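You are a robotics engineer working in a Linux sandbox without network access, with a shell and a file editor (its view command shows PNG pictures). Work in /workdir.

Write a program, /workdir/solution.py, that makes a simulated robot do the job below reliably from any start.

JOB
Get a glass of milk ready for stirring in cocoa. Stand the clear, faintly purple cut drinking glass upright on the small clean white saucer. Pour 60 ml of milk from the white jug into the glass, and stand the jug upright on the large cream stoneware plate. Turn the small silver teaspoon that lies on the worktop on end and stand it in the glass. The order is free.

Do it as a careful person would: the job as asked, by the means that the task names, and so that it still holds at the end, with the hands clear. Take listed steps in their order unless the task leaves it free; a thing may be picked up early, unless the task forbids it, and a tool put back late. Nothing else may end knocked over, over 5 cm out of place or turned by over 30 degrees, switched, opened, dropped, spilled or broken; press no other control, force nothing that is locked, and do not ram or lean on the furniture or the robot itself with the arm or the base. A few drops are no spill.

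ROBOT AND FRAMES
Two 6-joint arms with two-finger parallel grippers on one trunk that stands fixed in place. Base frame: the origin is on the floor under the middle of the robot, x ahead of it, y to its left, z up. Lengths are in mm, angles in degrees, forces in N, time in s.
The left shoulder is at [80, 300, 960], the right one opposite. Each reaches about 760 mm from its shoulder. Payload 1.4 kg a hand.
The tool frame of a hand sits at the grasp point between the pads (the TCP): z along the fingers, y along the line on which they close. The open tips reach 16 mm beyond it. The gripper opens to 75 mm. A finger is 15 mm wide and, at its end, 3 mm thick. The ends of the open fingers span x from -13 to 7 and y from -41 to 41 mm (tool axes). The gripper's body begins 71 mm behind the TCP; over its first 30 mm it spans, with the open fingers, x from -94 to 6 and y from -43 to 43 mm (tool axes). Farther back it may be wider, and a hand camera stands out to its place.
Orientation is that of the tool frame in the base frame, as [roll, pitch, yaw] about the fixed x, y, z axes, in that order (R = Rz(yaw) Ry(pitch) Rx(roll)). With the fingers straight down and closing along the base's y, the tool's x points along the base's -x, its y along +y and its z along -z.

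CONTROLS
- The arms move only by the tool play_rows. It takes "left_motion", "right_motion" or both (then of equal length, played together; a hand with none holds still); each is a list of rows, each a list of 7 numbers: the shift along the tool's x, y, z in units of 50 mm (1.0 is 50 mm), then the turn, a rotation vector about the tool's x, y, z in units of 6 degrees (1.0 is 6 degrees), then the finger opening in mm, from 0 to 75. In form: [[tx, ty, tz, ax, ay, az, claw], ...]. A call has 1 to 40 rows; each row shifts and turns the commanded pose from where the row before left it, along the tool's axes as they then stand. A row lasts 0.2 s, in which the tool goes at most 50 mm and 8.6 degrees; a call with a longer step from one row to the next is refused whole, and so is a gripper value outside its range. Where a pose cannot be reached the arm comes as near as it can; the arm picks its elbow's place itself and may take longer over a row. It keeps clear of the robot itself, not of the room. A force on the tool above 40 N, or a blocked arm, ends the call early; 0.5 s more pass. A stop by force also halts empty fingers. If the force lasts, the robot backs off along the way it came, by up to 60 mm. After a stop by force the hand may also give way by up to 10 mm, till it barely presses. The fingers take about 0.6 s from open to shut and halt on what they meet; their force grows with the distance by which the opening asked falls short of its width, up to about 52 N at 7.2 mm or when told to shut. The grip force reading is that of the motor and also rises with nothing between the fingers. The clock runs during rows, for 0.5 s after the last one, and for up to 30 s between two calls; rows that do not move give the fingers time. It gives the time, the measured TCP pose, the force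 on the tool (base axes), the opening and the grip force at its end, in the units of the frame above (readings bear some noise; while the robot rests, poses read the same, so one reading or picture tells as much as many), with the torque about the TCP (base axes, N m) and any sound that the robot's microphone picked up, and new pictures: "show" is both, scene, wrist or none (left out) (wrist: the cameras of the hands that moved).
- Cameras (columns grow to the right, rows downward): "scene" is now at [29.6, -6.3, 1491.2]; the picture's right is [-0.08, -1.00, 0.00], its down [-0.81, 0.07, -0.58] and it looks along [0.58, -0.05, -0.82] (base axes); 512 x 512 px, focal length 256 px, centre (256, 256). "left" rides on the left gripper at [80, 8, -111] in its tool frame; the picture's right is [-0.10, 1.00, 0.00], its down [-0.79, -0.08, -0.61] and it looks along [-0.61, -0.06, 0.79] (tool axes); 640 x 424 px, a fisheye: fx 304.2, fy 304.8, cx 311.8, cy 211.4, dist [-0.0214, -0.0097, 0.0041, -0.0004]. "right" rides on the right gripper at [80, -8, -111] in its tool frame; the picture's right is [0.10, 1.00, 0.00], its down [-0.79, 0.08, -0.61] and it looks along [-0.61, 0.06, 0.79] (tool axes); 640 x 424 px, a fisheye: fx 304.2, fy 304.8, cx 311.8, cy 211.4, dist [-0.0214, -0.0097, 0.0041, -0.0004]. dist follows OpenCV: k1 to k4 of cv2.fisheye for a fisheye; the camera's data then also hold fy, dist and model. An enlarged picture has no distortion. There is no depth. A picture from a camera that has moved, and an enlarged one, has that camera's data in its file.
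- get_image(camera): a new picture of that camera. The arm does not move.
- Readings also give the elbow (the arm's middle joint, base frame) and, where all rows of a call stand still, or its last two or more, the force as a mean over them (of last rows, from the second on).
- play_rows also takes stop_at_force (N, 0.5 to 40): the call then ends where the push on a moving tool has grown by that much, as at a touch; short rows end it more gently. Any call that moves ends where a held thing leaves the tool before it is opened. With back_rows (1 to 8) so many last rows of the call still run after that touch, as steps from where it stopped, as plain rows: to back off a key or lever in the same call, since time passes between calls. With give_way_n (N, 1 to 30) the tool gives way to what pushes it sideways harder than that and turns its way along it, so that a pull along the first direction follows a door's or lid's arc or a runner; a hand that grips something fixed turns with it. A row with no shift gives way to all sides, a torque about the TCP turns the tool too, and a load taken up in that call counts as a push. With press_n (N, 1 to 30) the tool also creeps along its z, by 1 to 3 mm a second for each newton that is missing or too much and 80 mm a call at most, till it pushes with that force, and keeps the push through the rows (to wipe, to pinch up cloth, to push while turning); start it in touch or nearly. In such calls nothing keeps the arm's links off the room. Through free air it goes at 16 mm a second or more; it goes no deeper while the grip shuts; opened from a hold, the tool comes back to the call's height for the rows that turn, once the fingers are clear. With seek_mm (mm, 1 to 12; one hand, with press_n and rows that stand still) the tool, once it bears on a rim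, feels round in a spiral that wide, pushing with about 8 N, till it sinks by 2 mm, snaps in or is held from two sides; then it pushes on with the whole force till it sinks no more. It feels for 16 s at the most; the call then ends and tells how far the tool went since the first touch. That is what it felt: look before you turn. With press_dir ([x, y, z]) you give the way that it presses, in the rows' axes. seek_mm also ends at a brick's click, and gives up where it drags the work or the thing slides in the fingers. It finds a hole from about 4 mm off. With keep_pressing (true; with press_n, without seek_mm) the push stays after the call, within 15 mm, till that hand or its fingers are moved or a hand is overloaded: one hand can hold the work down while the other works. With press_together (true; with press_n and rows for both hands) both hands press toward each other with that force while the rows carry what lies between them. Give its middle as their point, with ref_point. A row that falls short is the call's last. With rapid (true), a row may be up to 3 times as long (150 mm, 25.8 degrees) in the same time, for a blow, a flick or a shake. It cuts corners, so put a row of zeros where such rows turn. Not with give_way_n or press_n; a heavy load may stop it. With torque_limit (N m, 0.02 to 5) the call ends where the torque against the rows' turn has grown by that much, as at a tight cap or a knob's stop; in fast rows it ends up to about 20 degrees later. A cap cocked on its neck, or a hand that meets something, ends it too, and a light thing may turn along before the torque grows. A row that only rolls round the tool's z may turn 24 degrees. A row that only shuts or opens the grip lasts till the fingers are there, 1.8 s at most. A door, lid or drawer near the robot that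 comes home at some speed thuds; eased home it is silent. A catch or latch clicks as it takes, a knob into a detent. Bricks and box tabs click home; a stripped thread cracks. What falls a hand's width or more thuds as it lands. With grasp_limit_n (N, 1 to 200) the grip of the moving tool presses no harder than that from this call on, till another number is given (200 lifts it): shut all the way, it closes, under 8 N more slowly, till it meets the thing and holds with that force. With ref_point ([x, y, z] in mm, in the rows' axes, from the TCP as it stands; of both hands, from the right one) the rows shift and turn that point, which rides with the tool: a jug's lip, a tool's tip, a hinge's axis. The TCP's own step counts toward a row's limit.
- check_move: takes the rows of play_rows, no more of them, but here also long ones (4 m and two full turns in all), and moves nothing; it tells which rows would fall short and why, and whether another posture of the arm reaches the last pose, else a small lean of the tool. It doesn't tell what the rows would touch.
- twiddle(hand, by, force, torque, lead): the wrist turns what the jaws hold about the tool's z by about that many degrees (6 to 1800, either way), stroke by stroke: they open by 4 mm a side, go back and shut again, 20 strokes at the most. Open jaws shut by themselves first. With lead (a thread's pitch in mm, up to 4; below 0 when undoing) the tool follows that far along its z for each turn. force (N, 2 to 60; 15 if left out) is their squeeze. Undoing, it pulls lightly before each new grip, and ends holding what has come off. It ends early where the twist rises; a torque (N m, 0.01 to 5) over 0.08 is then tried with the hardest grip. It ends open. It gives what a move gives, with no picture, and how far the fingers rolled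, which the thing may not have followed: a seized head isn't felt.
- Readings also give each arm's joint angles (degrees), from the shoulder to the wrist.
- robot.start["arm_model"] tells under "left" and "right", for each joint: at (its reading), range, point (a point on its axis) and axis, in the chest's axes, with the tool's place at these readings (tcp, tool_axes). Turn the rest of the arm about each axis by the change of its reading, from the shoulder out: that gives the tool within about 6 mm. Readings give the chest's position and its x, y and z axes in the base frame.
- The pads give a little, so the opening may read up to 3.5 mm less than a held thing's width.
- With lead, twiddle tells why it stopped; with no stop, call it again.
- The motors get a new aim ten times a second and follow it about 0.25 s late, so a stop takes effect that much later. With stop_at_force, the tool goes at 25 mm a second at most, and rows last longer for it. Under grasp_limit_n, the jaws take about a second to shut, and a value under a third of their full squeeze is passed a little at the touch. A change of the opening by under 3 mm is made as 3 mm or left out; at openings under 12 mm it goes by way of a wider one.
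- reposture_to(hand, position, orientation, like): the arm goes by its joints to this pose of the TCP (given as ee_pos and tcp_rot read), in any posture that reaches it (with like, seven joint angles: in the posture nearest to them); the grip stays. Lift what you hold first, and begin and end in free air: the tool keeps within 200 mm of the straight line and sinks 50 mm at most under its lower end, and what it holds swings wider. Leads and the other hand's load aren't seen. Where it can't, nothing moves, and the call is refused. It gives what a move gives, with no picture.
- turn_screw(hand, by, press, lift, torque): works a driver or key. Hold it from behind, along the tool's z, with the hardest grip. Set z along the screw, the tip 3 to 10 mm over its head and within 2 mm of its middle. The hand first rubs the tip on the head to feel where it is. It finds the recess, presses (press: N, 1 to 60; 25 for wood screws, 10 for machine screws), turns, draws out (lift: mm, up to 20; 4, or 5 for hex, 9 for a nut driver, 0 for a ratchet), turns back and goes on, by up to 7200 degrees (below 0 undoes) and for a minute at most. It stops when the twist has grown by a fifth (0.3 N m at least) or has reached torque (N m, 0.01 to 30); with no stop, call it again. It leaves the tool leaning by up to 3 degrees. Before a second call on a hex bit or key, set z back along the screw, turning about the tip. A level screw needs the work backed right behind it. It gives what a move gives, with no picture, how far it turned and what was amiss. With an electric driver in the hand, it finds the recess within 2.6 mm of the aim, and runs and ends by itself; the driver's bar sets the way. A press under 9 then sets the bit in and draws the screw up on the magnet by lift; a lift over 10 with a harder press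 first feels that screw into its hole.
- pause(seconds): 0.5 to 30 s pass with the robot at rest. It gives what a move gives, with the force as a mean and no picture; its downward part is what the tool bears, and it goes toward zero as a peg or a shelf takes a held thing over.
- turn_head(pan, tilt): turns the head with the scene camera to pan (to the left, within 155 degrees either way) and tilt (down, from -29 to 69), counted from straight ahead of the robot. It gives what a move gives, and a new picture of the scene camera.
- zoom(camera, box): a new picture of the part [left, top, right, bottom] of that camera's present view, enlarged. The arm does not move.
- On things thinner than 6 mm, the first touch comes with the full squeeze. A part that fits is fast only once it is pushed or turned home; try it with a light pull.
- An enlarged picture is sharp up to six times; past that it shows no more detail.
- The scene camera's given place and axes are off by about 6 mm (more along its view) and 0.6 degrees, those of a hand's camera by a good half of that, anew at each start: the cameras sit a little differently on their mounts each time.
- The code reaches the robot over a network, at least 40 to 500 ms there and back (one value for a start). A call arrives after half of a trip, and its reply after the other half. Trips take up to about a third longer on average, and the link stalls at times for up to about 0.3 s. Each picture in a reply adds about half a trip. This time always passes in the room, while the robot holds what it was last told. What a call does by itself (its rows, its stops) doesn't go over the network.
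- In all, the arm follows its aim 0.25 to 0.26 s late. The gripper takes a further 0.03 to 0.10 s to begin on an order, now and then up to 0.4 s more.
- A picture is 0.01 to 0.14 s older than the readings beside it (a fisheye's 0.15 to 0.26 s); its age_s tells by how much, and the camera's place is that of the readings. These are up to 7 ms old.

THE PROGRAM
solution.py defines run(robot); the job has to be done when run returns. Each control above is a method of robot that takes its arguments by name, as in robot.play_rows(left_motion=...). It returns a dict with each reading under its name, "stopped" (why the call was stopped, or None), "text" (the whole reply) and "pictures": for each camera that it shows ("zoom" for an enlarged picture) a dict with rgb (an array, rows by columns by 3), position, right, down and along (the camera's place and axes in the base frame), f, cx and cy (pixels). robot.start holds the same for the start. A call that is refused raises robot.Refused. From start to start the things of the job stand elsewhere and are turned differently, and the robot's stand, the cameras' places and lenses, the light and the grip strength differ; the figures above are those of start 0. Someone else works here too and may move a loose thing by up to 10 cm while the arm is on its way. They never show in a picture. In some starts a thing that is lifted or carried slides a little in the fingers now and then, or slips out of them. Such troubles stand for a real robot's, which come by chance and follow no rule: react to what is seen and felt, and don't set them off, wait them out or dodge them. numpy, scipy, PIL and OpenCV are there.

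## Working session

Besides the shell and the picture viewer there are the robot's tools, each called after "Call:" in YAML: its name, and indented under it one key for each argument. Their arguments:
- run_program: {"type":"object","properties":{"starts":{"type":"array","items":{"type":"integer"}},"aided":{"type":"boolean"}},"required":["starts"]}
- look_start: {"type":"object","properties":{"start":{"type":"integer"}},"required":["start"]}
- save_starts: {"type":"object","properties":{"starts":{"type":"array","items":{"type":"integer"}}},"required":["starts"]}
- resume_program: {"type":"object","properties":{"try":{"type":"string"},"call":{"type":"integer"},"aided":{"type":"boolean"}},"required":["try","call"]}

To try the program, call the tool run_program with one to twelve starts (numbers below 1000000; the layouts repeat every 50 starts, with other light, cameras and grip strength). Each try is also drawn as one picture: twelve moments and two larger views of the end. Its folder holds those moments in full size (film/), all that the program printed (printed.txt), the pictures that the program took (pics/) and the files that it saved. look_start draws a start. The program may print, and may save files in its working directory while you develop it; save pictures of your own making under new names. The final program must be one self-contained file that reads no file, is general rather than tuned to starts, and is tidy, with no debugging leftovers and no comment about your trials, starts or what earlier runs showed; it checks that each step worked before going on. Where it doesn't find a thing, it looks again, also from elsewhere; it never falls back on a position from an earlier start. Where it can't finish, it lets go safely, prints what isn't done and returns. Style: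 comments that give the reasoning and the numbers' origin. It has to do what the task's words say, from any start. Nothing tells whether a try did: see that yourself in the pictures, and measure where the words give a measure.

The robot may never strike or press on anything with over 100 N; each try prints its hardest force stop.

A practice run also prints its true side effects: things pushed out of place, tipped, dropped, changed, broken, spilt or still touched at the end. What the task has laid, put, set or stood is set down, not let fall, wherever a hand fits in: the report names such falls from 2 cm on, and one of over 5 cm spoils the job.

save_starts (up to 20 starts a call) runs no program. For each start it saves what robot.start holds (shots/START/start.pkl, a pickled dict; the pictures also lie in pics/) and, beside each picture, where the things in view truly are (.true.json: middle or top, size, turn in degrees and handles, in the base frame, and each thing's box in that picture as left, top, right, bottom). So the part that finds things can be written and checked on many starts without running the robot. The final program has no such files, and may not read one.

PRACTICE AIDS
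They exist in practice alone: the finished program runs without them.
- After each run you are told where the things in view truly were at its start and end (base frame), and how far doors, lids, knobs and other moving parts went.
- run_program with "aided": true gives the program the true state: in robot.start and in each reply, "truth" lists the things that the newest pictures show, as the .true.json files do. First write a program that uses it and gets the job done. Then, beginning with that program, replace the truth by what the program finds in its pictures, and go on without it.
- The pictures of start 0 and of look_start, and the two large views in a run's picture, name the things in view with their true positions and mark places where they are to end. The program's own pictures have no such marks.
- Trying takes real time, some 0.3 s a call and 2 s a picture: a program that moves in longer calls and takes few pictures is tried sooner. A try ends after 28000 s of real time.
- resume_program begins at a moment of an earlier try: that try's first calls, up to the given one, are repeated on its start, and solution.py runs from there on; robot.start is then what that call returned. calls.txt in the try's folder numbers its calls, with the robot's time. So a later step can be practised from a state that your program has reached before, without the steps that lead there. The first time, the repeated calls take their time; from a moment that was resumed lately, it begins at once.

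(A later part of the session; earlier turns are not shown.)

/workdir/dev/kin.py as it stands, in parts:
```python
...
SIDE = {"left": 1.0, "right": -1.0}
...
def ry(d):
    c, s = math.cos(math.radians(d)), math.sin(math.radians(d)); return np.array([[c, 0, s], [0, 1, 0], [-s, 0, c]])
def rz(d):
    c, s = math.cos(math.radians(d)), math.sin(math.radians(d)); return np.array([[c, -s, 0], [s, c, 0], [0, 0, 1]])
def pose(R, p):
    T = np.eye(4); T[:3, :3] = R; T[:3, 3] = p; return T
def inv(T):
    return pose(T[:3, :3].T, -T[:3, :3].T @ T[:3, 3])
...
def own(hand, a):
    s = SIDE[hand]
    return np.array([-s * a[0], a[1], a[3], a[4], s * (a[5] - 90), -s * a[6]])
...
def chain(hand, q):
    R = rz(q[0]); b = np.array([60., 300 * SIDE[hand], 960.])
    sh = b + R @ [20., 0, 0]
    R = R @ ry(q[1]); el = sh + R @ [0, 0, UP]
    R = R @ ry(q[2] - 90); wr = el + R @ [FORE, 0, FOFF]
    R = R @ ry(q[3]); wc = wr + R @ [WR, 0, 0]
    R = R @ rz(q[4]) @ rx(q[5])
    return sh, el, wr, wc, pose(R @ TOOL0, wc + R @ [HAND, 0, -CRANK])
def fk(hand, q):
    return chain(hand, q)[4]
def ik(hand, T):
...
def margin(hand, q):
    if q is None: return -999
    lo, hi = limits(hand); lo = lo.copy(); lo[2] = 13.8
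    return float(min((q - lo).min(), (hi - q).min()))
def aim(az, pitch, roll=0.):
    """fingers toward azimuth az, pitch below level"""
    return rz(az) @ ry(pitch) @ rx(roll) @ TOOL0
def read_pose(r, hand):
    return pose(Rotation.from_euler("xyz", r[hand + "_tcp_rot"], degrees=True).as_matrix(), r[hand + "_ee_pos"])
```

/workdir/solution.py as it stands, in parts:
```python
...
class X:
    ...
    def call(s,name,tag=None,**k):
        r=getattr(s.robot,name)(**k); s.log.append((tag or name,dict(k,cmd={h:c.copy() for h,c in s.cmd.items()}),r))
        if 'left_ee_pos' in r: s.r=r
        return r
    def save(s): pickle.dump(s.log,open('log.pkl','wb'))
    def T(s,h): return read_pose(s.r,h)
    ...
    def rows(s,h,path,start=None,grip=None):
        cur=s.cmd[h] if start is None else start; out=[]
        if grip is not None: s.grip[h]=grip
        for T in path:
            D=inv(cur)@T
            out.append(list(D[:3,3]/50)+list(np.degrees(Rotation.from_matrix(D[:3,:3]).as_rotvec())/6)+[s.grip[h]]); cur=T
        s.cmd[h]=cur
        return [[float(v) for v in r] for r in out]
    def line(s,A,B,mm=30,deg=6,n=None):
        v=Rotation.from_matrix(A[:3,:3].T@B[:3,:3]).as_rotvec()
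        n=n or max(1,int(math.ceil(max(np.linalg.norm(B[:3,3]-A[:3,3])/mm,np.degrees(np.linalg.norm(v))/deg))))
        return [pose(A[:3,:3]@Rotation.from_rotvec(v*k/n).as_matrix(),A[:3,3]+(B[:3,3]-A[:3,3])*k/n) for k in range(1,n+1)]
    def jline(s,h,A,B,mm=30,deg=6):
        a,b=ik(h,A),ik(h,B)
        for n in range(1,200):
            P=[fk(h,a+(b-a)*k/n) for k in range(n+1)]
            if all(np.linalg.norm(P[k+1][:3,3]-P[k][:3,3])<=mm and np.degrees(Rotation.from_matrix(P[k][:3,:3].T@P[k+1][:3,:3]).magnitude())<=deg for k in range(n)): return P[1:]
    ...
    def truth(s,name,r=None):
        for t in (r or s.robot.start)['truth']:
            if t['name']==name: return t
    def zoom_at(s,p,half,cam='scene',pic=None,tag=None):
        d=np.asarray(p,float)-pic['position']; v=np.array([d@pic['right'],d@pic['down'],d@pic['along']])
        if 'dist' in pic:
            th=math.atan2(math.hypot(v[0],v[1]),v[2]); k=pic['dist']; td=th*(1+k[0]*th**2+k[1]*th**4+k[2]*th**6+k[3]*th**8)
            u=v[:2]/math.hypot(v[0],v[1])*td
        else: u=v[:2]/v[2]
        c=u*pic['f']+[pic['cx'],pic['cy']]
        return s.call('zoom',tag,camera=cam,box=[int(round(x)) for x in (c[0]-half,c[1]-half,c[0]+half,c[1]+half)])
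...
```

```bash
cd /workdir/dev; cat > sfm.py <<'E'
import sys,pickle,cv2,numpy as np,itertools
from kin import *
from scipy.optimize import least_squares
from scipy.sparse import lil_matrix
np.set_printoptions(precision=2,suppress=True,linewidth=170)
def camR(p): 
    M=np.array([p['right'],p['down'],p['along']]).T; U,_,V=np.linalg.svd(M); return U@V
def proj(p,v):
    if 'dist' in p:
        r=np.hypot(v[...,0],v[...,1]);th=np.arctan2(r,v[...,2]);k=p['dist'];td=th*(1+k[0]*th**2+k[1]*th**4+k[2]*th**6+k[3]*th**8)
        return np.stack([v[...,0]/r*td*p['f']+p['cx'],v[...,1]/r*td*p['fy']+p['cy']],-1),th<1.08
    return v[...,:2]/v[...,2:]*p['f']+[p['cx'],p['cy']],v[...,2]>0.1
S=450.
def dirs(u,v):
    az=-(u-800)/S;el=-(v-350)/S
    return np.stack([np.cos(el)*np.cos(az),np.cos(el)*np.sin(az),np.sin(el)],-1)
D=dirs(*np.meshgrid(np.arange(1600.),np.arange(900.)))
sift=cv2.SIFT_create(2500,contrastThreshold=0.02)
def feats(p,mask):
    R=camR(p);uv,ok=proj(p,D@R);uv=(uv-0.5).astype(np.float32)
    g=cv2.remap(cv2.cvtColor(p['rgb'],cv2.COLOR_RGB2GRAY),uv[...,0],uv[...,1],cv2.INTER_CUBIC)
    m=cv2.remap(mask,uv[...,0],uv[...,1],cv2.INTER_NEAREST)*ok
    m=cv2.erode(m.astype(np.uint8),np.ones((13,13),np.uint8))
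    kp=sift.detect(g,m); seen=set();k2=[]
    for k in kp:
        if k.pt in seen: continue
        seen.add(k.pt);k.angle=0;k2.append(k)
    kp,de=sift.compute(g,k2)
    P=np.array([k.pt for k in kp]);de=np.sqrt(de/de.sum(1,keepdims=True))
    return dirs(P[:,0],P[:,1])@R,de.astype(np.float32)
if __name__=='__main__':
    run=sys.argv[1];L=pickle.load(open(run+'/log.pkl','rb'))
    V=[]
    for t,k,r in L[1:]:
        if 'left_ee_pos' in r: last=r
        if t=='get_image': V.append(dict(h=k['camera'],p=r['pictures'][k['camera']],r=last,cmd=k['cmd'][k['camera']]))
    masks={}
    for h in SIDE:
        st=np.array([cv2.cvtColor(v['p']['rgb'],cv2.COLOR_RGB2GRAY) for v in V if v['h']==h])
        masks[h]=(cv2.blur(np.percentile(st,70,axis=0),(3,3))>95).astype(np.uint8)
    for v in V: v['b'],v['d']=feats(v['p'],masks[v['h']]);v['R']=camR(v['p']);v['c']=v['p']['position']
    M={}
    for i,j in itertools.combinations(range(len(V)),2):
        a,b=V[i],V[j]
        if np.linalg.norm(a['c']-b['c'])>260: continue
        s=a['d']@b['d'].T;j1=s.argmax(1);top=s[np.arange(len(s)),j1];mut=s.argmax(0)[j1]==np.arange(len(s))
        s[np.arange(len(s)),j1]=0;sec=s.max(1)
        ok=mut&(np.sqrt(2-2*np.minimum(top,1))<0.75*np.sqrt(2-2*np.minimum(sec,1)));ii=np.nonzero(ok)[0];jj=j1[ii]
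        if len(ii)<25: continue
        x1,x2=a['b'][ii],b['b'][jj]
        E,inl=cv2.findEssentialMat(x1[:,:2]/x1[:,2:],x2[:,:2]/x2[:,2:],np.eye(3),cv2.RANSAC,0.999,0.004)
        if inl is None or inl.sum()<20: continue
        inl=inl.ravel()>0;M[i,j]=(ii[inl],jj[inl])
    par={}
    def find(x):
        while par.setdefault(x,x)!=x: par[x]=par[par[x]];x=par[x]
        return x
    for (i,j),(ii,jj) in M.items():
        for a,b in zip(ii,jj): par[find((i,a))]=find((j,b))
    tr={}
    for x in list(par): tr.setdefault(find(x),[]).append(x)
    tr=[t for t in tr.values() if len(t)>=4 and len({i for i,_ in t})==len(t)]
    print(len(M),'pairs',len(tr),'tracks',sum(map(len,tr)),'obs')
    ci=np.array([i for t in tr for i,_ in t]);pi=np.array([k for k,t in enumerate(tr) for _ in t]);B=np.array([V[i]['b'][a] for t in tr for i,a in t])
    pickle.dump((V,ci,pi,B),open(run+'/sfm0.pkl','wb'))
E
cat > ba.py <<'E'
from sfm import *
run=sys.argv[1];V,ci,pi,B=pickle.load(open(run+'/sfm0.pkl','rb'))
R0=np.array([v['R'] for v in V]);c0=np.array([v['c'] for v in V]);n=len(V);m=pi.max()+1
R=R0.copy();c=c0.copy()
d=np.einsum('nij,nj->ni',R[ci],B)
# start each point on its first ray at the wall/worktop
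X=np.zeros((m,3))
for k in range(m):
    s=np.nonzero(pi==k)[0];t=np.minimum((950-c[ci[s],0])/np.maximum(d[s,0],.3),np.where(d[s,2]<-.01,(920-c[ci[s],2])/np.minimum(d[s,2],-.01),1e4));X[k]=np.median(c[ci[s]]+d[s]*t[:,None],0)
def sk(v):
    o=np.zeros(v.shape[:-1]+(3,3));o[...,0,1]=-v[...,2];o[...,0,2]=v[...,1];o[...,1,0]=v[...,2];o[...,1,2]=-v[...,0];o[...,2,0]=-v[...,1];o[...,2,1]=v[...,0];return o
for it in range(60):
    sc=max(0.0015,0.08*0.85**it)
    w=X[pi]-c[ci];l=np.linalg.norm(w,axis=1);u=w/l[:,None];d=np.einsum('nij,nj->ni',R[ci],B)
    e=u-d;en=np.linalg.norm(e,axis=1);wt=1/(1+(en/sc)**2)/sc**2
    JX=(np.eye(3)-u[:,:,None]*u[:,None,:])/l[:,None,None];JC=np.concatenate([sk(d),-JX],2)
    Hp=np.zeros((m,3,3));np.add.at(Hp,pi,np.einsum('n,nki,nkj->nij',wt,JX,JX));Hp+=np.eye(3)/100**2
    gp=np.zeros((m,3));np.add.at(gp,pi,np.einsum('n,nki,nk->ni',wt,JX,e))
    Hc=np.zeros((n,6,6));np.add.at(Hc,ci,np.einsum('n,nki,nkj->nij',wt,JC,JC))
    gc=np.zeros((n,6));np.add.at(gc,ci,np.einsum('n,nki,nk->ni',wt,JC,e))
    pw=np.array([1/.06**2]*3+[1/8.**2]*3);Hc+=np.diag(pw);gc+=pw*np.hstack([Rotation.from_matrix(R@R0.transpose(0,2,1)).as_rotvec(),c-c0])
    W=np.zeros((n,m,6,3));W[ci,pi]=np.einsum('n,nki,nkj->nij',wt,JC,JX);Hi=np.linalg.inv(Hp)
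    Y=np.einsum('nmij,mjk->nmik',W,Hi);W2=W.transpose(0,2,1,3).reshape(6*n,3*m);Y2=Y.transpose(0,2,1,3).reshape(6*n,3*m)
    Sx=-Y2@W2.T
    for i in range(n):Sx[6*i:6*i+6,6*i:6*i+6]+=Hc[i]
    dc=-np.linalg.solve(Sx,gc.ravel()-Y2@gp.ravel());dX=-np.einsum('mij,mj->mi',Hi,gp+(W2.T@dc).reshape(m,3));dc=dc.reshape(n,6)
    R=Rotation.from_rotvec(dc[:,:3]).as_matrix()@R;c+=dc[:,3:];X+=dX
print('median px',np.median(en)*304,'inl',(en<.004).mean())
cnt=np.bincount(ci[en<.004],minlength=n)
for i,v in enumerate(V): v['Rt']=R[i];v['ct']=c[i];v['n']=cnt[i];del v['d'],v['b']
pickle.dump((V,X,ci,pi,B,en),open(run+'/sfm1.pkl','wb'))
E
for s in 23 13; do (python3 sfm.py ../runs/005_start$s && python3 ba.py ../runs/005_start$s) & done; wait
cat > an.py <<'E'
from sfm import *
V,X,*_=pickle.load(open(sys.argv[1]+'/sfm1.pkl','rb'))
for v in V:
    h=v['h'];T=read_pose(v['r'],h);Cr=pose(v['R'],v['c']);Ct=pose(v['Rt'],v['ct']);Tt=Ct@inv(Cr)@T
    q=own(h,v['r'][h+'_joint angles']);qt=ik(h,Tt)
    print(h[0],v['n'],q.round(),'dp',(Tt[:3,3]-T[:3,3]).round(1),'dr',np.degrees(Rotation.from_matrix(Tt[:3,:3]@T[:3,:3].T).as_rotvec()).round(1),'dq',None if qt is None else (qt-q).round(1))
E
python3 an.py ../runs/005_start23
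```

```text
799 pairs 2343 tracks 17192 obs
811 pairs 2150 tracks 15489 obs
median px 0.37463727365038824 inl 0.7814099581200559
median px 0.38240939657225803 inl 0.743882755503906
l 181 [11.  6. 81. 52. -8.  6.] dp [ 2.4  2.2 -3. ] dr [-0.3  1.4  3. ] dq [-0.4  1.6 -1.7  1.3  2.1 -2.6]
l 203 [  9.  -8.  96.  48. -22.   2.] dp [ 2.9  4.2 -3.6] dr [-0.1  2.   3. ] dq [-0.3  1.2 -1.1  0.9  2.5 -2.4]
l 160 [-42.  17.  56.  76.  18.  -8.] dp [ 3.   4.2 -0.7] dr [ 0.9 -0.6  2.5] dq [ 0.1  0.5 -0.4  0.5  2.1 -1.6]
l 55 [-31. -11.  91.  71.  -1.  73.] dp [ 1.6  6.9 -3.4] dr [1.4 0.1 2.8] dq [ 0.1  0.4  0.3  0.   2.4 -1.9]
l 202 [ -1. -19.  99.  53.  -1.  13.] dp [ 1.1  2.7 -3.6] dr [-0.2  1.   2.6] dq [-0.2  0.9 -0.3  0.4  1.8 -2. ]
l 225 [-23. -11.  92.  56.  27. -31.] dp [2.2 5.7 0.3] dr [ 0.2 -0.4  2.4] dq [ 0.5  0.5 -0.4  0.4  1.6 -1.5]
l 155 [-33.  40.  29.  67.   9. -12.] dp [ 3.4  3.9 -2.7] dr [0.6 0.4 2.9] dq [ 0.   3.1 -5.4  3.3  2.3 -1.9]
l 219 [-15.  -3.  81.  74.   8. -28.] dp [4.7 4.8 2. ] dr [ 1.1 -0.3  2.1] dq [ 0.2  1.  -1.4  0.6  1.9 -1.1]
l 83 [  7.  24.  46.  79. -22.  28.] dp [ 1.   1.2 -3.2] dr [0.6 2.1 2.6] dq [-0.5  2.1 -3.3  2.3  2.3 -2.4]
l 189 [-50.  11.  72.  65.  28. -21.] dp [3.8 4.8 1.5] dr [ 0.7 -0.8  2.2] dq [ 0.2  0.5 -0.8  1.   2.  -1.3]
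l 179 [-16.  14.  73.  46.   5. -20.] dp [ 3.2  3.2 -1.6] dr [0.2 0.7 2.9] dq [-0.1  1.3 -1.7  1.5  2.2 -2.1]
l 82 [  6.   8.  77.  62.  -6. -60.] dp [ 3.6  3.6 -1.4] dr [0.5 1.4 2.4] dq [-0.2  1.7 -2.2  1.9  1.9 -1.8]
l 228 [-41.  12.  68.  77.  33. -34.] dp [4.5 5.3 1.4] dr [ 0.9 -1.5  2.2] dq [ 0.2  0.3 -0.2  0.2  2.2 -1.4]
l 18 [ -7.   6.  81.  56. -14. 106.] dp [-0.2  2.4 -6.7] dr [0.7 1.4 3.1] dq [-0.8  0.6  0.   0.1  2.8 -2.9]
l 203 [-27.  22.  65.  50.  35. -39.] dp [2.3 4.4 0. ] dr [ 0.3 -0.2  2.4] dq [ 0.1  1.  -1.4  1.4  1.8 -1.7]
l 153 [  1.  -1.  87.  55. -14.  14.] dp [ 2.4  2.2 -2.9] dr [0.4 1.6 2.8] dq [-0.4  1.4 -1.3  1.   2.3 -2.3]
l 133 [ 16.  -8.  86.  71. -13.  24.] dp [ 1.   1.3 -3.5] dr [0.1 1.6 2.7] dq [-0.6  1.  -0.5  0.4  2.1 -2.6]
l 71 [-64.  21.  62.  80.  46.  23.] dp [ 2.2  4.3 -1.1] dr [ 0.3 -2.7  1.7] dq [-0.1 -0.9  2.9 -2.   2.9 -1.3]
l 207 [-30.  -9.  95.  56.  25. -42.] dp [3.3 4.9 0.2] dr [ 0.5 -0.5  2.2] dq [ 0.3  0.6 -0.4  0.4  1.7 -1.4]
l 160 [-40.  -8.  96.  57.  30. -83.] dp [5.8 8.2 1.4] dr [ 0.5 -0.9  2.2] dq [ 0.9  0.1 -0.1  0.   1.6 -0.6]
l 125 [ -0.  -8. 101.  35. -18.  -3.] dp [ 3.5  2.3 -3. ] dr [-0.4  1.8  2.7] dq [-0.3  1.4 -1.4  1.2  2.2 -2.3]
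l 119 [ 21.   8.  86.  40. -27. -43.] dp [ 5.6  2.  -3.4] dr [-1.   2.   2.5] dq [-0.4  1.6 -1.9  1.5  2.  -2.5]
l 196 [-20.   1.  80.  62.   7.  -6.] dp [ 3.2  5.2 -2.4] dr [0.5 0.5 2.9] dq [ 0.4  0.9 -0.6  0.6  1.8 -1.9]
l 91 [ -44.    7.   86.   39.   24. -104.] dp [ 5.   7.8 -1.2] dr [ 0.1 -0.2  2.5] dq [ 0.4 -0.   0.3  0.3  1.7 -1.3]
l 180 [-17.  -6.  86.  56.  -5.  18.] dp [ 1.9  3.6 -3.5] dr [0.5 0.9 2.8] dq [-0.   0.7 -0.4  0.5  2.  -2. ]
l 202 [-45.  22.  50.  83.  27. -36.] dp [4.4 5.6 0.4] dr [ 1.  -1.1  1.9] dq [ 0.3  0.3 -0.1  0.3  2.1 -1. ]
l 211 [ -4.  -5.  86.  65.   6. -16.] dp [ 2.9  3.9 -0.2] dr [0.6 0.5 2.7] dq [-0.1  1.2 -1.4  1.   2.  -2. ]
l 193 [-39.   2.  80.  66.  26.  -0.] dp [2.6 5.2 0.8] dr [ 0.7 -0.9  2.4] dq [ 0.2  0.3 -0.2  0.3  2.  -1.6]
l 180 [-42.  -1.  87.  51.  27.  -8.] dp [ 3.6  6.1 -1.4] dr [ 0.4 -0.4  2.6] dq [ 0.5  0.4  0.   0.3  1.8 -1.3]
l 124 [ -26.  -16.  105.   50.   19. -100.] dp [ 2.9  7.4 -0.9] dr [ 0.3 -0.2  2.3] dq [ 0.6  0.   0.2  0.1  1.4 -1.1]
r 175 [ 15.  26.  51.  64.  17. -19.] dp [-3.5 -1.3  1.7] dr [ 0.8 -0.2  0.9] dq [-0.5 -1.2  1.6 -0.5  1.5 -0.7]
r 312 [ 37.   5.  78.  60. -23.  11.] dp [-4.2  4.9 -1.9] dr [0.6 0.5 1.1] dq [ 0.6 -0.4  0.7 -0.3  0.9 -0. ]
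r 337 [35.  2. 80. 66. -6. -5.] dp [-5.6  3.4  0.6] dr [0.7 0.3 1.1] dq [ 0.6 -0.8  0.6 -0.   0.9 -0.1]
r 144 [ -7.  25.  49.  82.  12. -48.] dp [-3.2  1.9  3.9] dr [ 1.2 -0.7  0.6] dq [-0.5 -1.1  0.8 -0.1  1.7 -0.5]
r 204 [ 51.   6.  76.  64. -23.  46.] dp [-4.2  6.1 -0.9] dr [0.  0.7 1.3] dq [ 0.7  0.6 -0.8  0.5  0.8 -0.1]
r 172 [ 1. 15. 73. 45.  8. 43.] dp [-1.4  5.1  3.7] dr [ 0.4 -0.5  1.1] dq [ 0.3 -0.3 -0.1 -0.1  0.8 -0.2]
r 286 [ 40.  -3.  88.  55.  -5. -10.] dp [-5.   1.2 -0.2] dr [0.5 0.4 1. ] dq [ 0.3 -0.8  0.8 -0.   0.9 -0.2]
r 359 [31.  4. 73. 72. -6. 10.] dp [-5.9  5.1  0.3] dr [0.8 0.1 1.3] dq [ 0.8 -1.   1.1 -0.5  0.9 -0.1]
r 170 [-11.  -5.  87.  72.  31. -58.] dp [-3.8  0.8  4.1] dr [ 1.2 -1.1  0.7] dq [-0.9 -1.1  0.6  0.1  1.9 -0.9]
r 158 [ 54.  15.  69.  52. -14. -53.] dp [-2.5 -3.9 -3.4] dr [-0.1  0.6  1.5] dq [-0.5 -1.5  2.4 -0.8  1.7 -1.3]
r 280 [ 26. -22. 104.  44.  -4.  -9.] dp [-5.8  4.3 -0. ] dr [ 0.1 -0.4  1.5] dq [ 1.1 -1.1  0.9 -0.2  0.3 -0.3]
r 230 [ 6. -2. 82. 69. 10. 45.] dp [-1.8  6.7  5.8] dr [ 0.8 -0.8  1.2] dq [ 0.8 -0.4 -0.6 -0.   0.8  0.1]
r 298 [19. 11. 67. 78.  3. 14.] dp [-3.3  4.7  3.9] dr [ 1.1 -0.   0.4] dq [ 0.4 -0.4 -0.3  0.4  1.   0.4]
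r 297 [ 33.  10.  75.  47. -16.  19.] dp [-3.6  4.2 -1.5] dr [0.2 0.3 1.5] dq [ 0.4 -0.4  0.6 -0.4  1.1 -0.6]
r 257 [ 39.   7.  71.  63. -19.  31.] dp [-4.5  5.5 -1.3] dr [0.3 0.3 1.4] dq [ 0.7 -0.2  0.5 -0.2  0.8 -0.3]
r 319 [21.  0. 80. 69.  3. 23.] dp [-4.3  5.7  3.2] dr [ 0.8 -0.2  0.9] dq [ 0.8 -0.5 -0.   0.1  0.7  0.3]
r 211 [-13.   3.  77.  78.  45. -46.] dp [-3.5  0.6  4.5] dr [ 1.2 -1.4  0.6] dq [-0.8 -1.1  0.8  0.1  1.9 -1.1]
r 187 [ -4. -20. 116.  32.   8.  68.] dp [-0.6  5.8  5.7] dr [ 0.4 -0.8  1.2] dq [ 0.6 -0.3 -0.5 -0.1  0.7  0. ]
r 240 [ 49.   3.  79.  53. -19.  32.] dp [-6.   5.1 -2. ] dr [0.1 0.4 1.2] dq [ 0.9 -0.1  0.5 -0.1  0.5  0. ]
r 163 [ 6. 19. 56. 74.  1. 48.] dp [0.2 6.5 3.4] dr [ 0.8 -0.5  0.9] dq [ 0.5  0.1 -0.6 -0.   0.9  0.1]
r 340 [36. -4. 81. 64. -1. 16.] dp [-6.1  3.   0.9] dr [0.5 0.1 1. ] dq [ 0.7 -0.8  0.7 -0.2  0.5  0.1]
r 195 [-23.   4.  78.  70.  26.   4.] dp [-1.2  5.6  5.5] dr [ 0.8 -1.3  0.7] dq [ 0.2 -1.1  0.6 -0.4  1.3  0.1]
r 157 [  5. -24. 108.  47.  -0.  13.] dp [-2.9  6.5  0.9] dr [ 0.6 -0.7  1.3] dq [ 0.9 -1.   0.9 -0.6  0.7  0.2]
r 180 [13. -5. 82. 78. 11. 53.] dp [-1.5  6.   5.5] dr [ 0.9 -0.6  0.5] dq [ 0.9 -0.3 -0.7  0.   0.5  0.7]
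r 128 [-10.  18.  65.  54.  21. -29.] dp [-4.2  3.4  1.6] dr [ 0.9 -0.6  1.2] dq [-0.2 -1.3  1.8 -0.7  1.7 -0.4]
r 168 [ 56.  12.  70.  74. -37. 102.] dp [-0.3  8.8 -2.1] dr [0.2 0.7 0.7] dq [ 0.4  1.6 -1.8  0.4  0.8  0.1]
r 269 [ 16. -10.  94.  57.  -3. -16.] dp [-4.9  4.2  0.4] dr [ 0.8 -0.2  1.3] dq [ 0.4 -1.1  1.  -0.2  1.1 -0.2]
r 117 [-15. -16. 100.  69.  18.  67.] dp [3.5 6.5 7.5] dr [ 0.9 -1.4  1.1] dq [ 0.9  0.2 -1.1 -0.3  1.1  0.4]
r 271 [18. -4. 87. 52. 13. -8.] dp [-5.2  0.8  1.6] dr [ 0.6 -0.3  1. ] dq [-0.1 -1.1  0.9 -0.2  1.2 -0.4]
r 171 [  3. -22. 104.  64.  35. -78.] dp [-4.1 -2.5  2.3] dr [ 1.  -0.8  1. ] dq [-1.8 -0.9  0.4  0.8  2.3 -2.1]
```

```bash
cd /workdir/dev; cat > an2.py <<'E'
from sfm import *
def rv(v): return Rotation.from_rotvec(np.radians(v)).as_matrix()
def grav(h,q):
    sh,el,wr,wc,T=chain(h,q);ms=[(1.2,(sh+el)/2,1),(1.0,(el+wr)/2,2),(0.45,wc,3),(0.4,wc+40*T[:3,2],4),(0.55,wc+80*T[:3,2],5)]
    R=rz(q[0]);ay=R@[0,1,0];a5=R@ry(q[1]+q[2]-90+q[3])@[0,0,1]
    ax=[(None,None),(ay,sh),(ay,el),(ay,wr),(a5,wc),(T[:3,2],wc)];t=np.zeros(6)
    for j in range(1,6):
        for m,p,k in ms:
            if k>=j: t[j]+=np.cross((p-ax[j][1])/1000,[0,0,-9.81*m])@ax[j][0]
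    return t
for run in sys.argv[1:]:
  V,X,*_=pickle.load(open(run+'/sfm1.pkl','rb'))
  prev={}
  for v in V:
    h=v['h'];v['T']=read_pose(v['r'],h);v['q']=ik(h,v['T']);v['M']=inv(v['T'])@pose(v['R'],v['c']);v['g']=grav(h,v['q'])
    v['s']=np.sign(v['q']-prev.get(h,v['q']));prev[h]=v['q']
  V=[v for v in V if v['n']>80]
  for use in ([],['g'],['s'],['g','s']):
    def res(x):
        o=[]
        for v in V:
            k=7+24*(v['h']=='right');y=x[k:k+24]
            q=v['q']+y[:6]+('g' in use)*y[12:18]*v['g']+('s' in use)*y[18:24]*v['s']
            C=fk(v['h'],q)@v['M']@pose(rv(y[6:9]),y[9:12])
            R=rv(x[:3]);c=R@((v['ct']-[450,0,1100])*(1+x[6]/100))+[450,0,1100]+x[3:6]
            o+=list((C[:3,3]-c)/1.)+list(np.degrees(Rotation.from_matrix(C[:3,:3]@(R@v['Rt']).T).as_rotvec())/0.15)
        pr=np.array([3]*3+[20]*3+[3]+([3]*6+[.3]*3+[3]*3+[1]*12)*2)
        return np.r_[o,x/pr]
    s=least_squares(res,np.zeros(55));e=s.fun[:6*len(V)].reshape(-1,6)
    print(run,use,'rms mm',e[:,:3].std(0),'deg',e[:,3:].std(0)*.15,'gauge',s.x[:7])
    for k in (7,31): y=s.x[k:k+24];print('   off',y[:6],'cam',y[6:12],'g',y[12:18],'s',y[18:])
E
python3 an2.py ../runs/005_start23 ../runs/005_start13
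```

```text
../runs/005_start23 [] rms mm [0.67 0.65 0.9 ] deg [0.11 0.15 0.19] gauge [ 0.3   0.51  0.49 -4.59  1.64  2.77 -0.13]
   off [-0.23  0.17 -0.87  2.13  2.51 -2.32] cam [ 0.11  0.05  0.01 -0.23  2.63  0.14] g [ 0. -0. -0. -0. -0. -0.] s [ 0. -0.  0. -0. -0. -0.]
   off [-0.1   0.29 -0.75  0.57  1.77 -0.6 ] cam [-0.1   0.18  0.03  3.71  0.22 -5.11] g [0. 0. 0. 0. 0. 0.] s [0. 0. 0. 0. 0. 0.]
../runs/005_start23 ['g'] rms mm [0.58 0.66 0.85] deg [0.09 0.11 0.17] gauge [ 0.28  0.71  0.48 -5.19  1.71  0.85 -0.16]
   off [-0.24 -0.27 -0.8   1.83  2.51 -2.36] cam [ 0.08  0.04  0.   -0.17  2.15  0.58] g [-0.    0.06  0.04  0.3   0.89  0.  ] s [ 0.  0. -0. -0. -0. -0.]
   off [-0.06 -0.13 -0.38  0.23  1.81 -0.52] cam [-0.15  0.16  0.02  3.66 -0.06 -4.66] g [-0.    0.06 -0.01  0.37  0.72  0.  ] s [0. 0. 0. 0. 0. 0.]
../runs/005_start23 ['s'] rms mm [0.6  0.54 0.85] deg [0.1  0.12 0.13] gauge [ 0.31  0.65  0.51 -5.03  1.58  1.92 -0.35]
   off [-0.3   0.2  -0.74  2.11  2.54 -2.43] cam [ 0.14  0.05  0.02 -0.29  2.75  0.05] g [ 0. -0.  0. -0.  0.  0.] s [-0.11  0.02 -0.08 -0.1  -0.14 -0.12]
   off [-0.07  0.32 -0.63  0.51  1.84 -0.55] cam [-0.09  0.15  0.01  3.7   0.27 -5.1 ] g [ 0. -0.  0.  0. -0. -0.] s [-0.11 -0.02 -0.07 -0.07 -0.13 -0.13]
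../runs/005_start23 ['g', 's'] rms mm [0.52 0.53 0.82] deg [0.09 0.09 0.11] gauge [ 0.26  0.81  0.48 -5.42  1.49  0.5  -0.36]
   off [-0.3  -0.18 -1.11  1.95  2.52 -2.47] cam [ 0.07  0.04  0.01 -0.26  2.43  0.39] g [-0.    0.06  0.11  0.15  1.08  0.  ] s [-0.13 -0.05 -0.09 -0.07 -0.08 -0.11]
   off [-0.04 -0.03 -0.35  0.2   1.83 -0.5 ] cam [-0.13  0.15  0.01  3.67  0.19 -4.83] g [-0.    0.05 -0.02  0.38  0.69  0.  ] s [-0.12 -0.05 -0.06 -0.02 -0.1  -0.12]
../runs/005_start13 [] rms mm [0.78 0.73 0.92] deg [0.19 0.15 0.22] gauge [ -0.27   0.39  -1.08  -0.64 -10.95  -3.02   1.13]
   off [-1.26  0.37 -0.47 -0.92 -0.77  1.45] cam [-0.4  -0.16 -0.11 -0.04 -1.84 -0.98] g [-0. -0. -0.  0. -0. -0.] s [-0.  0. -0. -0. -0. -0.]
   off [-1.1   0.34  0.09  2.65 -0.7  -2.01] cam [-0.03 -0.   -0.03  0.42 -0.41 -2.42] g [0. 0. 0. 0. 0. 0.] s [0. 0. 0. 0. 0. 0.]
../runs/005_start13 ['g'] rms mm [0.63 0.74 0.83] deg [0.15 0.13 0.2 ] gauge [ -0.3    0.66  -1.1   -1.17 -10.86  -5.28   1.1 ]
   off [-1.25  0.06 -0.09 -1.57 -0.78  1.41] cam [-0.48 -0.17 -0.12  0.07 -2.69 -0.13] g [-0.    0.05 -0.03  0.84  1.49  0.  ] s [-0. -0.  0.  0. -0. -0.]
   off [-1.06  0.04  0.82  2.24 -0.66 -1.92] cam [-0.08 -0.02 -0.04  0.35 -0.79 -1.86] g [ 0.    0.05 -0.09  0.5   0.76  0.  ] s [0. 0. 0. 0. 0. 0.]
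../runs/005_start13 ['s'] rms mm [0.73 0.61 0.86] deg [0.16 0.13 0.16] gauge [ -0.26   0.52  -1.06  -1.11 -10.82  -3.34   0.92]
   off [-1.3   0.45 -0.52 -0.84 -0.77  1.36] cam [-0.38 -0.15 -0.09 -0.06 -1.74 -1.2 ] g [ 0. -0.  0. -0. -0.  0.] s [-0.12  0.01 -0.04 -0.09 -0.18 -0.17]
   off [-1.04  0.42  0.06  2.68 -0.65 -1.95] cam [-0.01 -0.03 -0.05  0.37 -0.33 -2.48] g [-0.  0.  0. -0. -0. -0.] s [-0.11 -0.06 -0.06 -0.09 -0.1  -0.17]
../runs/005_start13 ['g', 's'] rms mm [0.58 0.59 0.77] deg [0.12 0.11 0.13] gauge [ -0.32   0.74  -1.09  -1.56 -10.95  -5.36   0.88]
   off [-1.29  0.08 -0.32 -1.55 -0.79  1.32] cam [-0.49 -0.16 -0.11 -0.06 -2.31 -0.61] g [-0.    0.06  0.01  0.77  1.66 -0.  ] s [-0.15 -0.08 -0.05 -0.03 -0.08 -0.16]
   off [-1.01  0.06  1.09  2.28 -0.65 -1.88] cam [-0.05 -0.04 -0.06  0.34 -0.43 -2.18] g [ 0.    0.06 -0.14  0.43  0.7  -0.  ] s [-0.13 -0.09 -0.05 -0.05 -0.09 -0.16]
```

```bash
cd /workdir/dev; cat > geo.py <<'E'
from sfm import *
def rv(v): return Rotation.from_rotvec(np.radians(v)).as_matrix()
CAL={'left':([-0.23,0.17,-0.87,2.13,2.51,-2.32],[0.11,0.05,0.01,-0.23,2.63,0.14]),'right':([-0.1,0.29,-0.75,0.57,1.77,-0.6],[-0.1,0.18,0.03,3.71,0.22,-5.11])}
def truecam(h,r,p):
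    T=read_pose(r,h);M=inv(T)@pose(camR(p),p['position']);o,c=CAL[h]
    return fk(h,ik(h,T)+o)@M@pose(rv(c[:3]),c[3:])
def rect(p,C,o,u,s=5,w=(-70,70),hh=(-10,120)):
    a,b=np.meshgrid(np.arange(w[0],w[1],1/s),np.arange(hh[1],hh[0],-1/s))
    P=o+a[...,None]*u+b[...,None]*np.array([0,0,1.])
    uv,_=proj(p,(P-C[:3,3])@C[:3,:3]);uv=(uv-.5).astype(np.float32)
    im=cv2.remap(p['rgb'][...,::-1].copy(),uv[...,0],uv[...,1],cv2.INTER_CUBIC);ov=im.copy()
    for x in range(w[0],w[1],10): cv2.line(ov,((x-w[0])*s,0),((x-w[0])*s,9999),(0,255,0) if x else (255,0,0),1);cv2.putText(im,str(x),((x-w[0])*s+2,10),0,.35,(0,0,0))
    for z in range(hh[0],hh[1],10): cv2.line(ov,(0,(hh[1]-z)*s),(9999,(hh[1]-z)*s),(0,255,0),1);cv2.putText(im,str(z),(2,(hh[1]-z)*s-2),0,.35,(0,0,0))
    return cv2.addWeighted(im,.75,ov,.25,0)
if __name__=='__main__':
    L=pickle.load(open('../runs/004_start23/log.pkl','rb'));ims=[]
    for i,h,o in[(8,'left',[562,268,900]),(14,'right',[570,-88,900])]:
        p=L[i][2]['pictures']['zoom'];C=truecam(h,L[i-1][2],p);o=np.array(o,float);d=o-C[:3,3];print(C[:3,3],np.hypot(*d[:2]),np.degrees(np.arctan2(d[1],d[0])));u=np.array([d[1],-d[0],0]);u/=np.linalg.norm(u)
        ims.append(rect(p,C,o,u,s=6,w=(-50,50) if h=='left' else (-50,90)))
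    cv2.imwrite('../v/a.png',np.hstack(ims))
E
python3 geo.py
```

```text
[341.89 272.31 976.56] 220.1510349969935 -1.1210143850601704
[ 339.29 -191.37  967.73] 252.80753774853778 24.13496266995421
```

View /workdir/v/a.png

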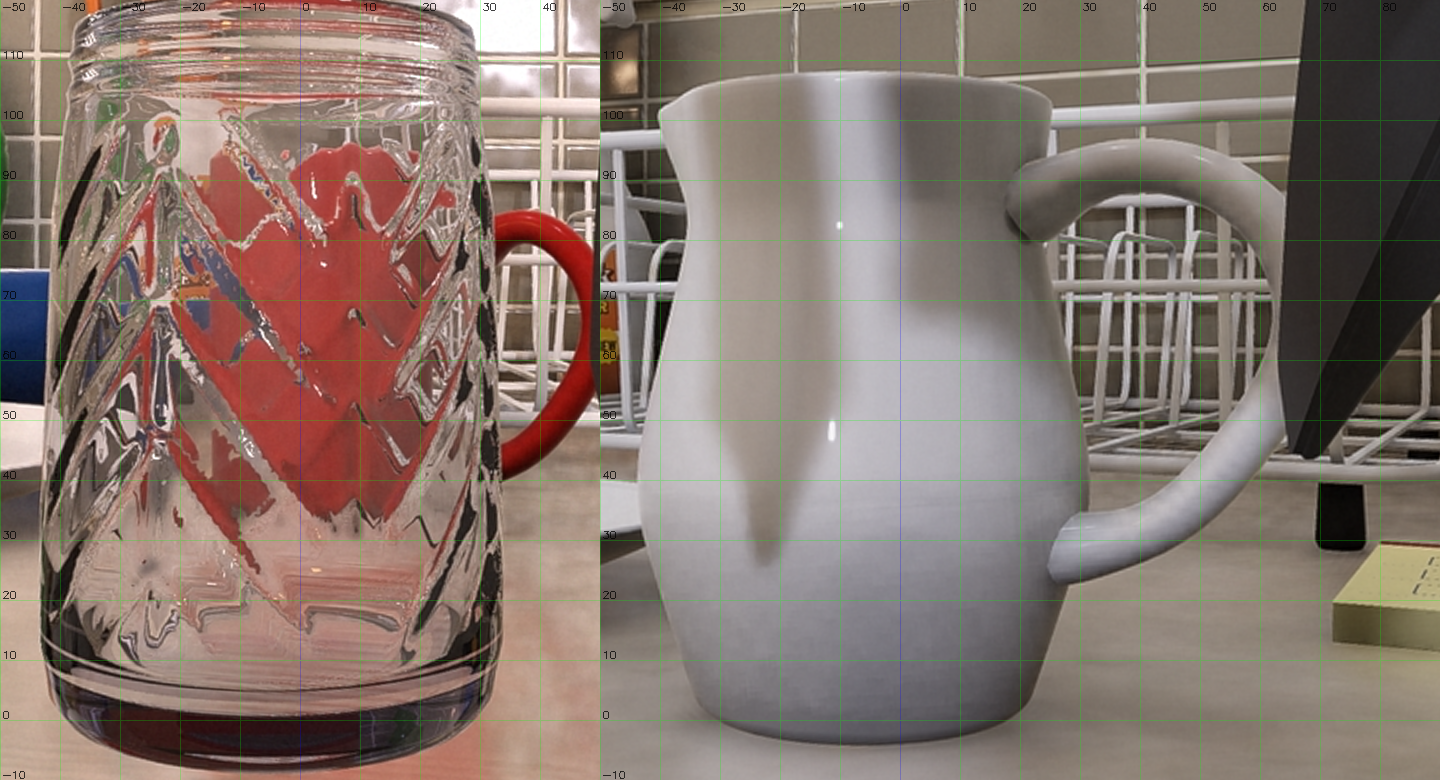

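```bash
cd /workdir/dev; cat > xl2.py <<'E'
OFF={'left':np.array([-0.23,0.17,-0.87,2.13,2.51,-2.32]),'right':np.array([-0.1,0.29,-0.75,0.57,1.77,-0.6])}
class Y(X):
    def __init__(s,robot):
        X.__init__(s,robot); s.bias={h:np.zeros(6) for h in SIDE}; s.goal={h:s.true(h) for h in SIDE}
    def true(s,h): return fk(h,ik(h,s.T(h))+OFF[h])
    def play(s,h,path,grip=None,tag=None,**k):
        P=[fk(h,ik(h,T)-OFF[h]+s.bias[h]) for T in path]; s.goal[h]=path[-1]
        for i in range(0,len(P),40):
            r=s.call('play_rows',tag,**{h+'_motion':s.rows(h,P[i:i+40],grip=grip)},**k)
            if r['stopped']: print('STOPPED',r['stopped']); break
        return r
    def mv(s,h,B,joint=False,settle=0,mm=25,deg=5,tag=None,**k):
        assert margin(h,ik(h,B))>0,(h,B,ik(h,B))
        r=s.play(h,s.jline(h,s.goal[h],B,mm,deg) if joint else s.line(s.goal[h],B,mm,deg),tag=tag,**k); s.rep(h,tag)
        for i in range(settle):
            e=ik(h,B)-ik(h,s.true(h))
            if np.linalg.norm(s.true(h)[:3,3]-B[:3,3])<0.8: break
            s.bias[h]+=e; r=s.play(h,[B]); s.rep(h,'  settle')
        return r
    def rep(s,h,tag):
        T=s.true(h); G=s.goal[h]
        print(tag or '',h[0],'t=%.0f'%s.r['t'],T[:3,3],'e',T[:3,3]-G[:3,3],'dq',ik(h,T)-ik(h,G),'F',s.r[h+'_contact_force'],'w',s.r[h+'_grip_width'],s.r[h+'_gripper_force'])
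    def shut(s,h,w,**k):
        r=s.play(h,[s.goal[h]],grip=w,**k); s.rep(h,'grip'); return r
    def th(s,n):
        t=s.truth(n,s.r); return t and {k:v for k,v in t.items() if k not in('name','size','handles')}
def shift(T,d): return pose(T[:3,:3],T[:3,3]+np.asarray(d,float))
def unit(az): return np.array([math.cos(math.radians(az)),math.sin(math.radians(az)),0])
JUGPROF=np.array([(28,0),(33,18),(37.5,38),(35,56),(31,72),(28.5,85),(37,100)],float)
def jug_pour(gc,psi,th,clear=10,back=12):
    t=np.linspace(0,6,61);pr=np.stack([np.interp(t,range(7),JUGPROF[:,0])-37,np.interp(t,range(7),JUGPROF[:,1])-100],1)
    c,sn=math.cos(math.radians(th)),math.sin(math.radians(th))
    lat=pr[:,0]*c+pr[:,1]*sn-back;hh=-pr[:,0]*sn+pr[:,1]*c
    d=np.maximum(-lat-35,0);h=max(np.where(d<clear,np.sqrt(np.maximum(clear**2-d**2,0))-hh,0).max(),15)
    R=rz(psi)@ry(th);lip=gc+[0,0,110+h]-back*unit(psi)
    return pose(R,lip-R@[37,0,100])
E
cat > t2.py <<'E'
exec(open('kin.py').read()+open('xlib.py').read()+open('xl2.py').read())
for phi,p0 in[(45,40),(45,35),(35,35),(30,25),(55,45)]:
  G=pose(aim(-phi,p0),[0,0,86])
  for r in (400,450,500,550,600):
    o=[]
    for psi in range(0,150,10):
        m=min(margin('right',ik('right',jug_pour(np.array([60+r,-300,900.]),psi,th)@G)) for th in range(25,86,5))
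        if m>0:o.append('%d:%d'%(psi,m))
    print(phi,p0,r,*o)
E
python3 t2.py
```

```text
45 40 400 70:13 80:28 90:24 100:19 110:12 120:3
45 40 450 70:9 80:25 90:21 100:15 110:5
45 40 500 80:19 90:12
45 40 550
45 40 600
45 35 400 60:4 70:20 80:33 90:28 100:22 110:13 120:2
45 35 450 70:18 80:31 90:26 100:19 110:8
45 35 500 70:9 80:27 90:20 100:7
45 35 550
45 35 600
35 35 400 70:9 80:21 90:16 100:7
35 35 450 70:3 80:18 90:12 100:0
35 35 500 80:10
35 35 550
35 35 600
30 25 400 60:3 70:13 80:21 90:12
30 25 450 70:8 80:18 90:9
30 25 500 80:9
30 25 550
30 25 600
55 45 400 70:14 80:27 90:29 100:26 110:22 120:16 130:9
55 45 450 70:11 80:27 90:26 100:23 110:18 120:10
55 45 500 80:21 90:19 100:13
55 45 550
55 45 600
```

```bash
cd /workdir/dev; cat > e4.py <<'E'
def run(robot):
    x=Y(robot)
    try:
        for h in SIDE:
            x.mv(h,pose(aim(0,65),x.goal[h][:3,3]+[-20,0,200]))
        pic=x.call('turn_head',pan=0,tilt=48)['pictures']['scene']
        h='left'; G=pose(aim(-3,30),[557,272.7,990])
        x.mv(h,shift(G,[-80,4,30]),joint=True)
        x.mv(h,shift(G,[-55,3,0]),settle=4,show='wrist')
        x.mv(h,shift(G,[-25,1.5,0]),settle=3,mm=10)
        x.mv(h,G,settle=3,mm=10,show='wrist'); print(x.th('drinking glass'))
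        x.shut(h,0,grasp_limit_n=25,show='wrist'); print(x.th('drinking glass'))
        x.mv(h,shift(G,[0,0,40]),mm=10,show='wrist'); print(x.th('drinking glass'))
        P=pose(aim(-40,30),[450,-60,990])
        x.mv(h,pose(aim(-20,30),[450,150,1030]),joint=True); print(x.th('drinking glass'))
        x.mv(h,shift(P,[0,0,40]),joint=True,settle=3,show='wrist'); print(x.th('drinking glass'))
        x.mv(h,shift(P,[0,0,6]),mm=10,settle=2); print(x.th('drinking glass'))
        x.mv(h,shift(P,[0,0,-3]),mm=3); print(x.th('drinking glass'))
        x.shut(h,75,show='wrist'); print(x.th('drinking glass'))
        x.mv(h,shift(P,-60*unit(-40)+[0,0,5]),mm=10)
        x.mv(h,pose(aim(-60,37),[360,110,1000]),show='wrist'); print(x.th('drinking glass'))
        h='right'; J=pose(aim(45,38),[569,-81,988])
        x.mv(h,shift(J,-70*unit(45)+[0,0,70]),joint=True)
        x.mv(h,shift(J,-40*unit(45)+[0,0,35]),settle=3,show='wrist')
        x.mv(h,J,settle=3,mm=10,show='both'); print(x.th('milk jug'))
        x.shut(h,0,grasp_limit_n=50,show='wrist'); print(x.th('milk jug'))
        x.zoom_at(J[:3,3],40,pic=pic)
        x.mv(h,shift(J,[0,0,30]),mm=10,show='wrist'); print(x.th('milk jug'))
    finally: x.save()
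E
cat kin.py xlib.py xl2.py e4.py > ../solution.py
```

```text
(no output)
```

Call:
run_program:
  starts: [23]
  aided: true

```text
start 23: the program ran to its end; ended at 53 s after 40 calls; force stops 0; side effects: milk jug is still touched; picture: runs/006_start23/film.png
truly, at the start (base frame, mm): drinking glass middle [562.0, 268.0, 955.0], turned 18.0 degrees; saucer middle [615.0, 44.0, 910.0], turned -73.0 degrees; milk jug middle [570.0, -108.0, 950.0], turned -90.0 degrees; large stoneware plate middle [530.0, -330.0, 912.0], turned -90.0 degrees; teaspoon middle [440.0, 331.0, 907.0], turned 50.0 degrees; purple glass top [562.0, 268.0, 908.0], turned 18.0 degrees; dish brush middle [480.0, 650.0, 920.0], turned -90.0 degrees; notepad middle [697.0, -220.0, 904.0], turned -90.0 degrees; left crockery cupboard door middle [427.0, 393.0, 506.0], turned to 0.0 degrees (shut 0.0, open 108.0); mug middle [705.0, 232.0, 947.0], turned -115.0 degrees; mug middle [725.0, -390.0, 947.0], turned -120.0 degrees; side plate middle [742.0, 410.0, 910.0], turned -90.0 degrees
truly, at the end (base frame, mm): drinking glass middle [456.0, -66.0, 955.0], turned -17.0 degrees; saucer middle [615.0, 44.0, 910.0], turned -73.0 degrees; milk jug middle [556.0, -111.0, 962.0], turned -90.0 degrees; large stoneware plate middle [530.0, -330.0, 912.0], turned -90.0 degrees; purple glass top [456.0, -66.0, 908.0], turned -17.0 degrees; notepad middle [697.0, -220.0, 904.0], turned -90.0 degrees; mug middle [725.0, -390.0, 947.0], turned -120.0 degrees; mug middle [705.0, 232.0, 947.0], turned -115.0 degrees; dish rack middle [920.0, 35.0, 963.0], turned -90.0 degrees
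truly, parts that move: left crockery cupboard door turns from 0 (shut) to 108 (open) degrees: 0 at the start, 0 to 0 on the way, 0 at the end
.8 994. ] e [-0.4  0.2 -2. ] dq [-0.   0.   0.4 -0.3  0.   0. ] F [-5.0, 3.9, -3.7] w 67.2 20.7
{'centre': [453.0, -64.0, 957.0], 'yaw': -17.0, 'tilt': 2, 'foot_top_z': [901.0, 1014.0]}
 l t=34 [451.8 -62.2 992.1] e [ 1.8 -2.2  5.1] dq [-0.1  0.1 -0.8  0.1  0.  -0. ] F [-1.5, 0.4, 1.2] w 67.2 20.7
{'centre': [455.0, -67.0, 956.0], 'yaw': -17.0, 'tilt': 2, 'foot_top_z': [899.0, 1012.0]}
grip l t=35 [454.  -63.9 995.7] e [ 4.  -3.9  8.7] dq [-0.   0.  -0.7 -1.   0.1 -0. ] F [-0.5, -0.1, 0.3] w 75.0 0.0
{'centre': [456.0, -66.0, 955.0], 'yaw': -17.0, 'tilt': 0, 'foot_top_z': [900.0, 1010.0]}
 l t=37 [ 410.8  -27.1 1004. ] e [ 6.7 -5.7  9. ] dq [ 0.2  0.5 -1.  -1.6 -0.3  0.3] F [2.8, -2.4, -2.5] w 75.0 0.0
 l t=39 [ 371.4  105.9 1009.3] e [11.4 -4.1  9.3] dq [-0.1  0.5 -1.  -2.5  0.5 -0.1] F [0.4, -2.9, -1.9] w 75.0 0.2
{'centre': [456.0, -66.0, 955.0], 'yaw': -17.0, 'tilt': 0, 'foot_top_z': [900.0, 1010.0]}
 r t=42 [ 516.1 -133.3 1056.8] e [-3.4 -2.8 -1.2] dq [-0.  -0.8  1.   0.1 -0.7  0.7] F [-8.1, -1.6, -4.5] w 75.0 0.0
 r t=43 [ 539.6 -109.7 1030.5] e [-1.1 -0.4  7.5] dq [ 0.  -0.9  0.1 -0.  -0.1  0. ] F [0.3, -1.3, 1.8] w 75.0 0.0
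  settle r t=44 [ 540.6 -109.6 1021.3] e [-0.2 -0.3 -1.7] dq [-0.   0.1  0.2 -0.1  0.1 -0.1] F [0.6, -0.4, 1.5] w 75.0 0.1
  settle r t=44 [ 540.7 -109.3 1020.5] e [-0.1 -0.  -2.5] dq [-0.   0.2  0.1 -0.1  0.1 -0.1] F [-3.0, -0.8, -1.4] w 75.0 0.1
  settle r t=45 [ 539.8 -109.5 1020. ] e [-0.9 -0.2 -3. ] dq [ 0.   0.1  0.2  0.1 -0.  -0.1] F [-4.5, -1.8, -2.8] w 75.0 0.1
 r t=47 [565.9 -82.6 983.8] e [-3.1 -1.6 -4.2] dq [-0.1 -0.1  0.5  0.5  0.3 -0.3] F [-9.1, -3.4, -2.4] w 75.0 0.0
  settle r t=48 [571.  -80.9 988.8] e [2.  0.1 0.8] dq [-0.1  0.4 -0.7  0.1  0.4 -0.1] F [-4.6, -1.8, -1.7] w 75.0 0.0
  settle r t=49 [571.3 -80.8 989.1] e [2.3 0.2 1.1] dq [-0.1  0.4 -0.6  0.1 -0.   0.2] F [2.6, -0.1, 1.1] w 75.0 0.2
  settle r t=50 [569.7 -79.9 985.1] e [ 0.7  1.1 -2.9] dq [ 0.1  0.4  0.1 -0.4 -0.1  0.2] F [4.9, 1.0, 2.3] w 75.0 0.0
{'centre': [570.0, -108.0, 950.0], 'yaw': -90.0, 'tilt': 0, 'foot_top_z': [900.0, 1000.0]}
grip r t=51 [570.7 -80.5 984.9] e [ 1.7  0.5 -3.1] dq [ 0.2  0.3  0.2 -0.6 -0.7  0.4] F [0.4, -1.4, 0.7] w 60.8 47.6
{'centre': [569.0, -107.0, 950.0], 'yaw': -90.0, 'tilt': 0, 'foot_top_z': [900.0, 1000.0]}
 r t=52 [559.3 -84.3 997. ] e [ -9.7  -3.3 -21. ] dq [ 0.2  0.4  1.9  1.4 -0.7  0.4] F [-6.0, -2.0, -5.3] w 60.8 47.3
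{'centre': [556.0, -111.0, 962.0], 'yaw': -90.0, 'tilt': 4, 'foot_top_z': [908.0, 1015.0]}
```

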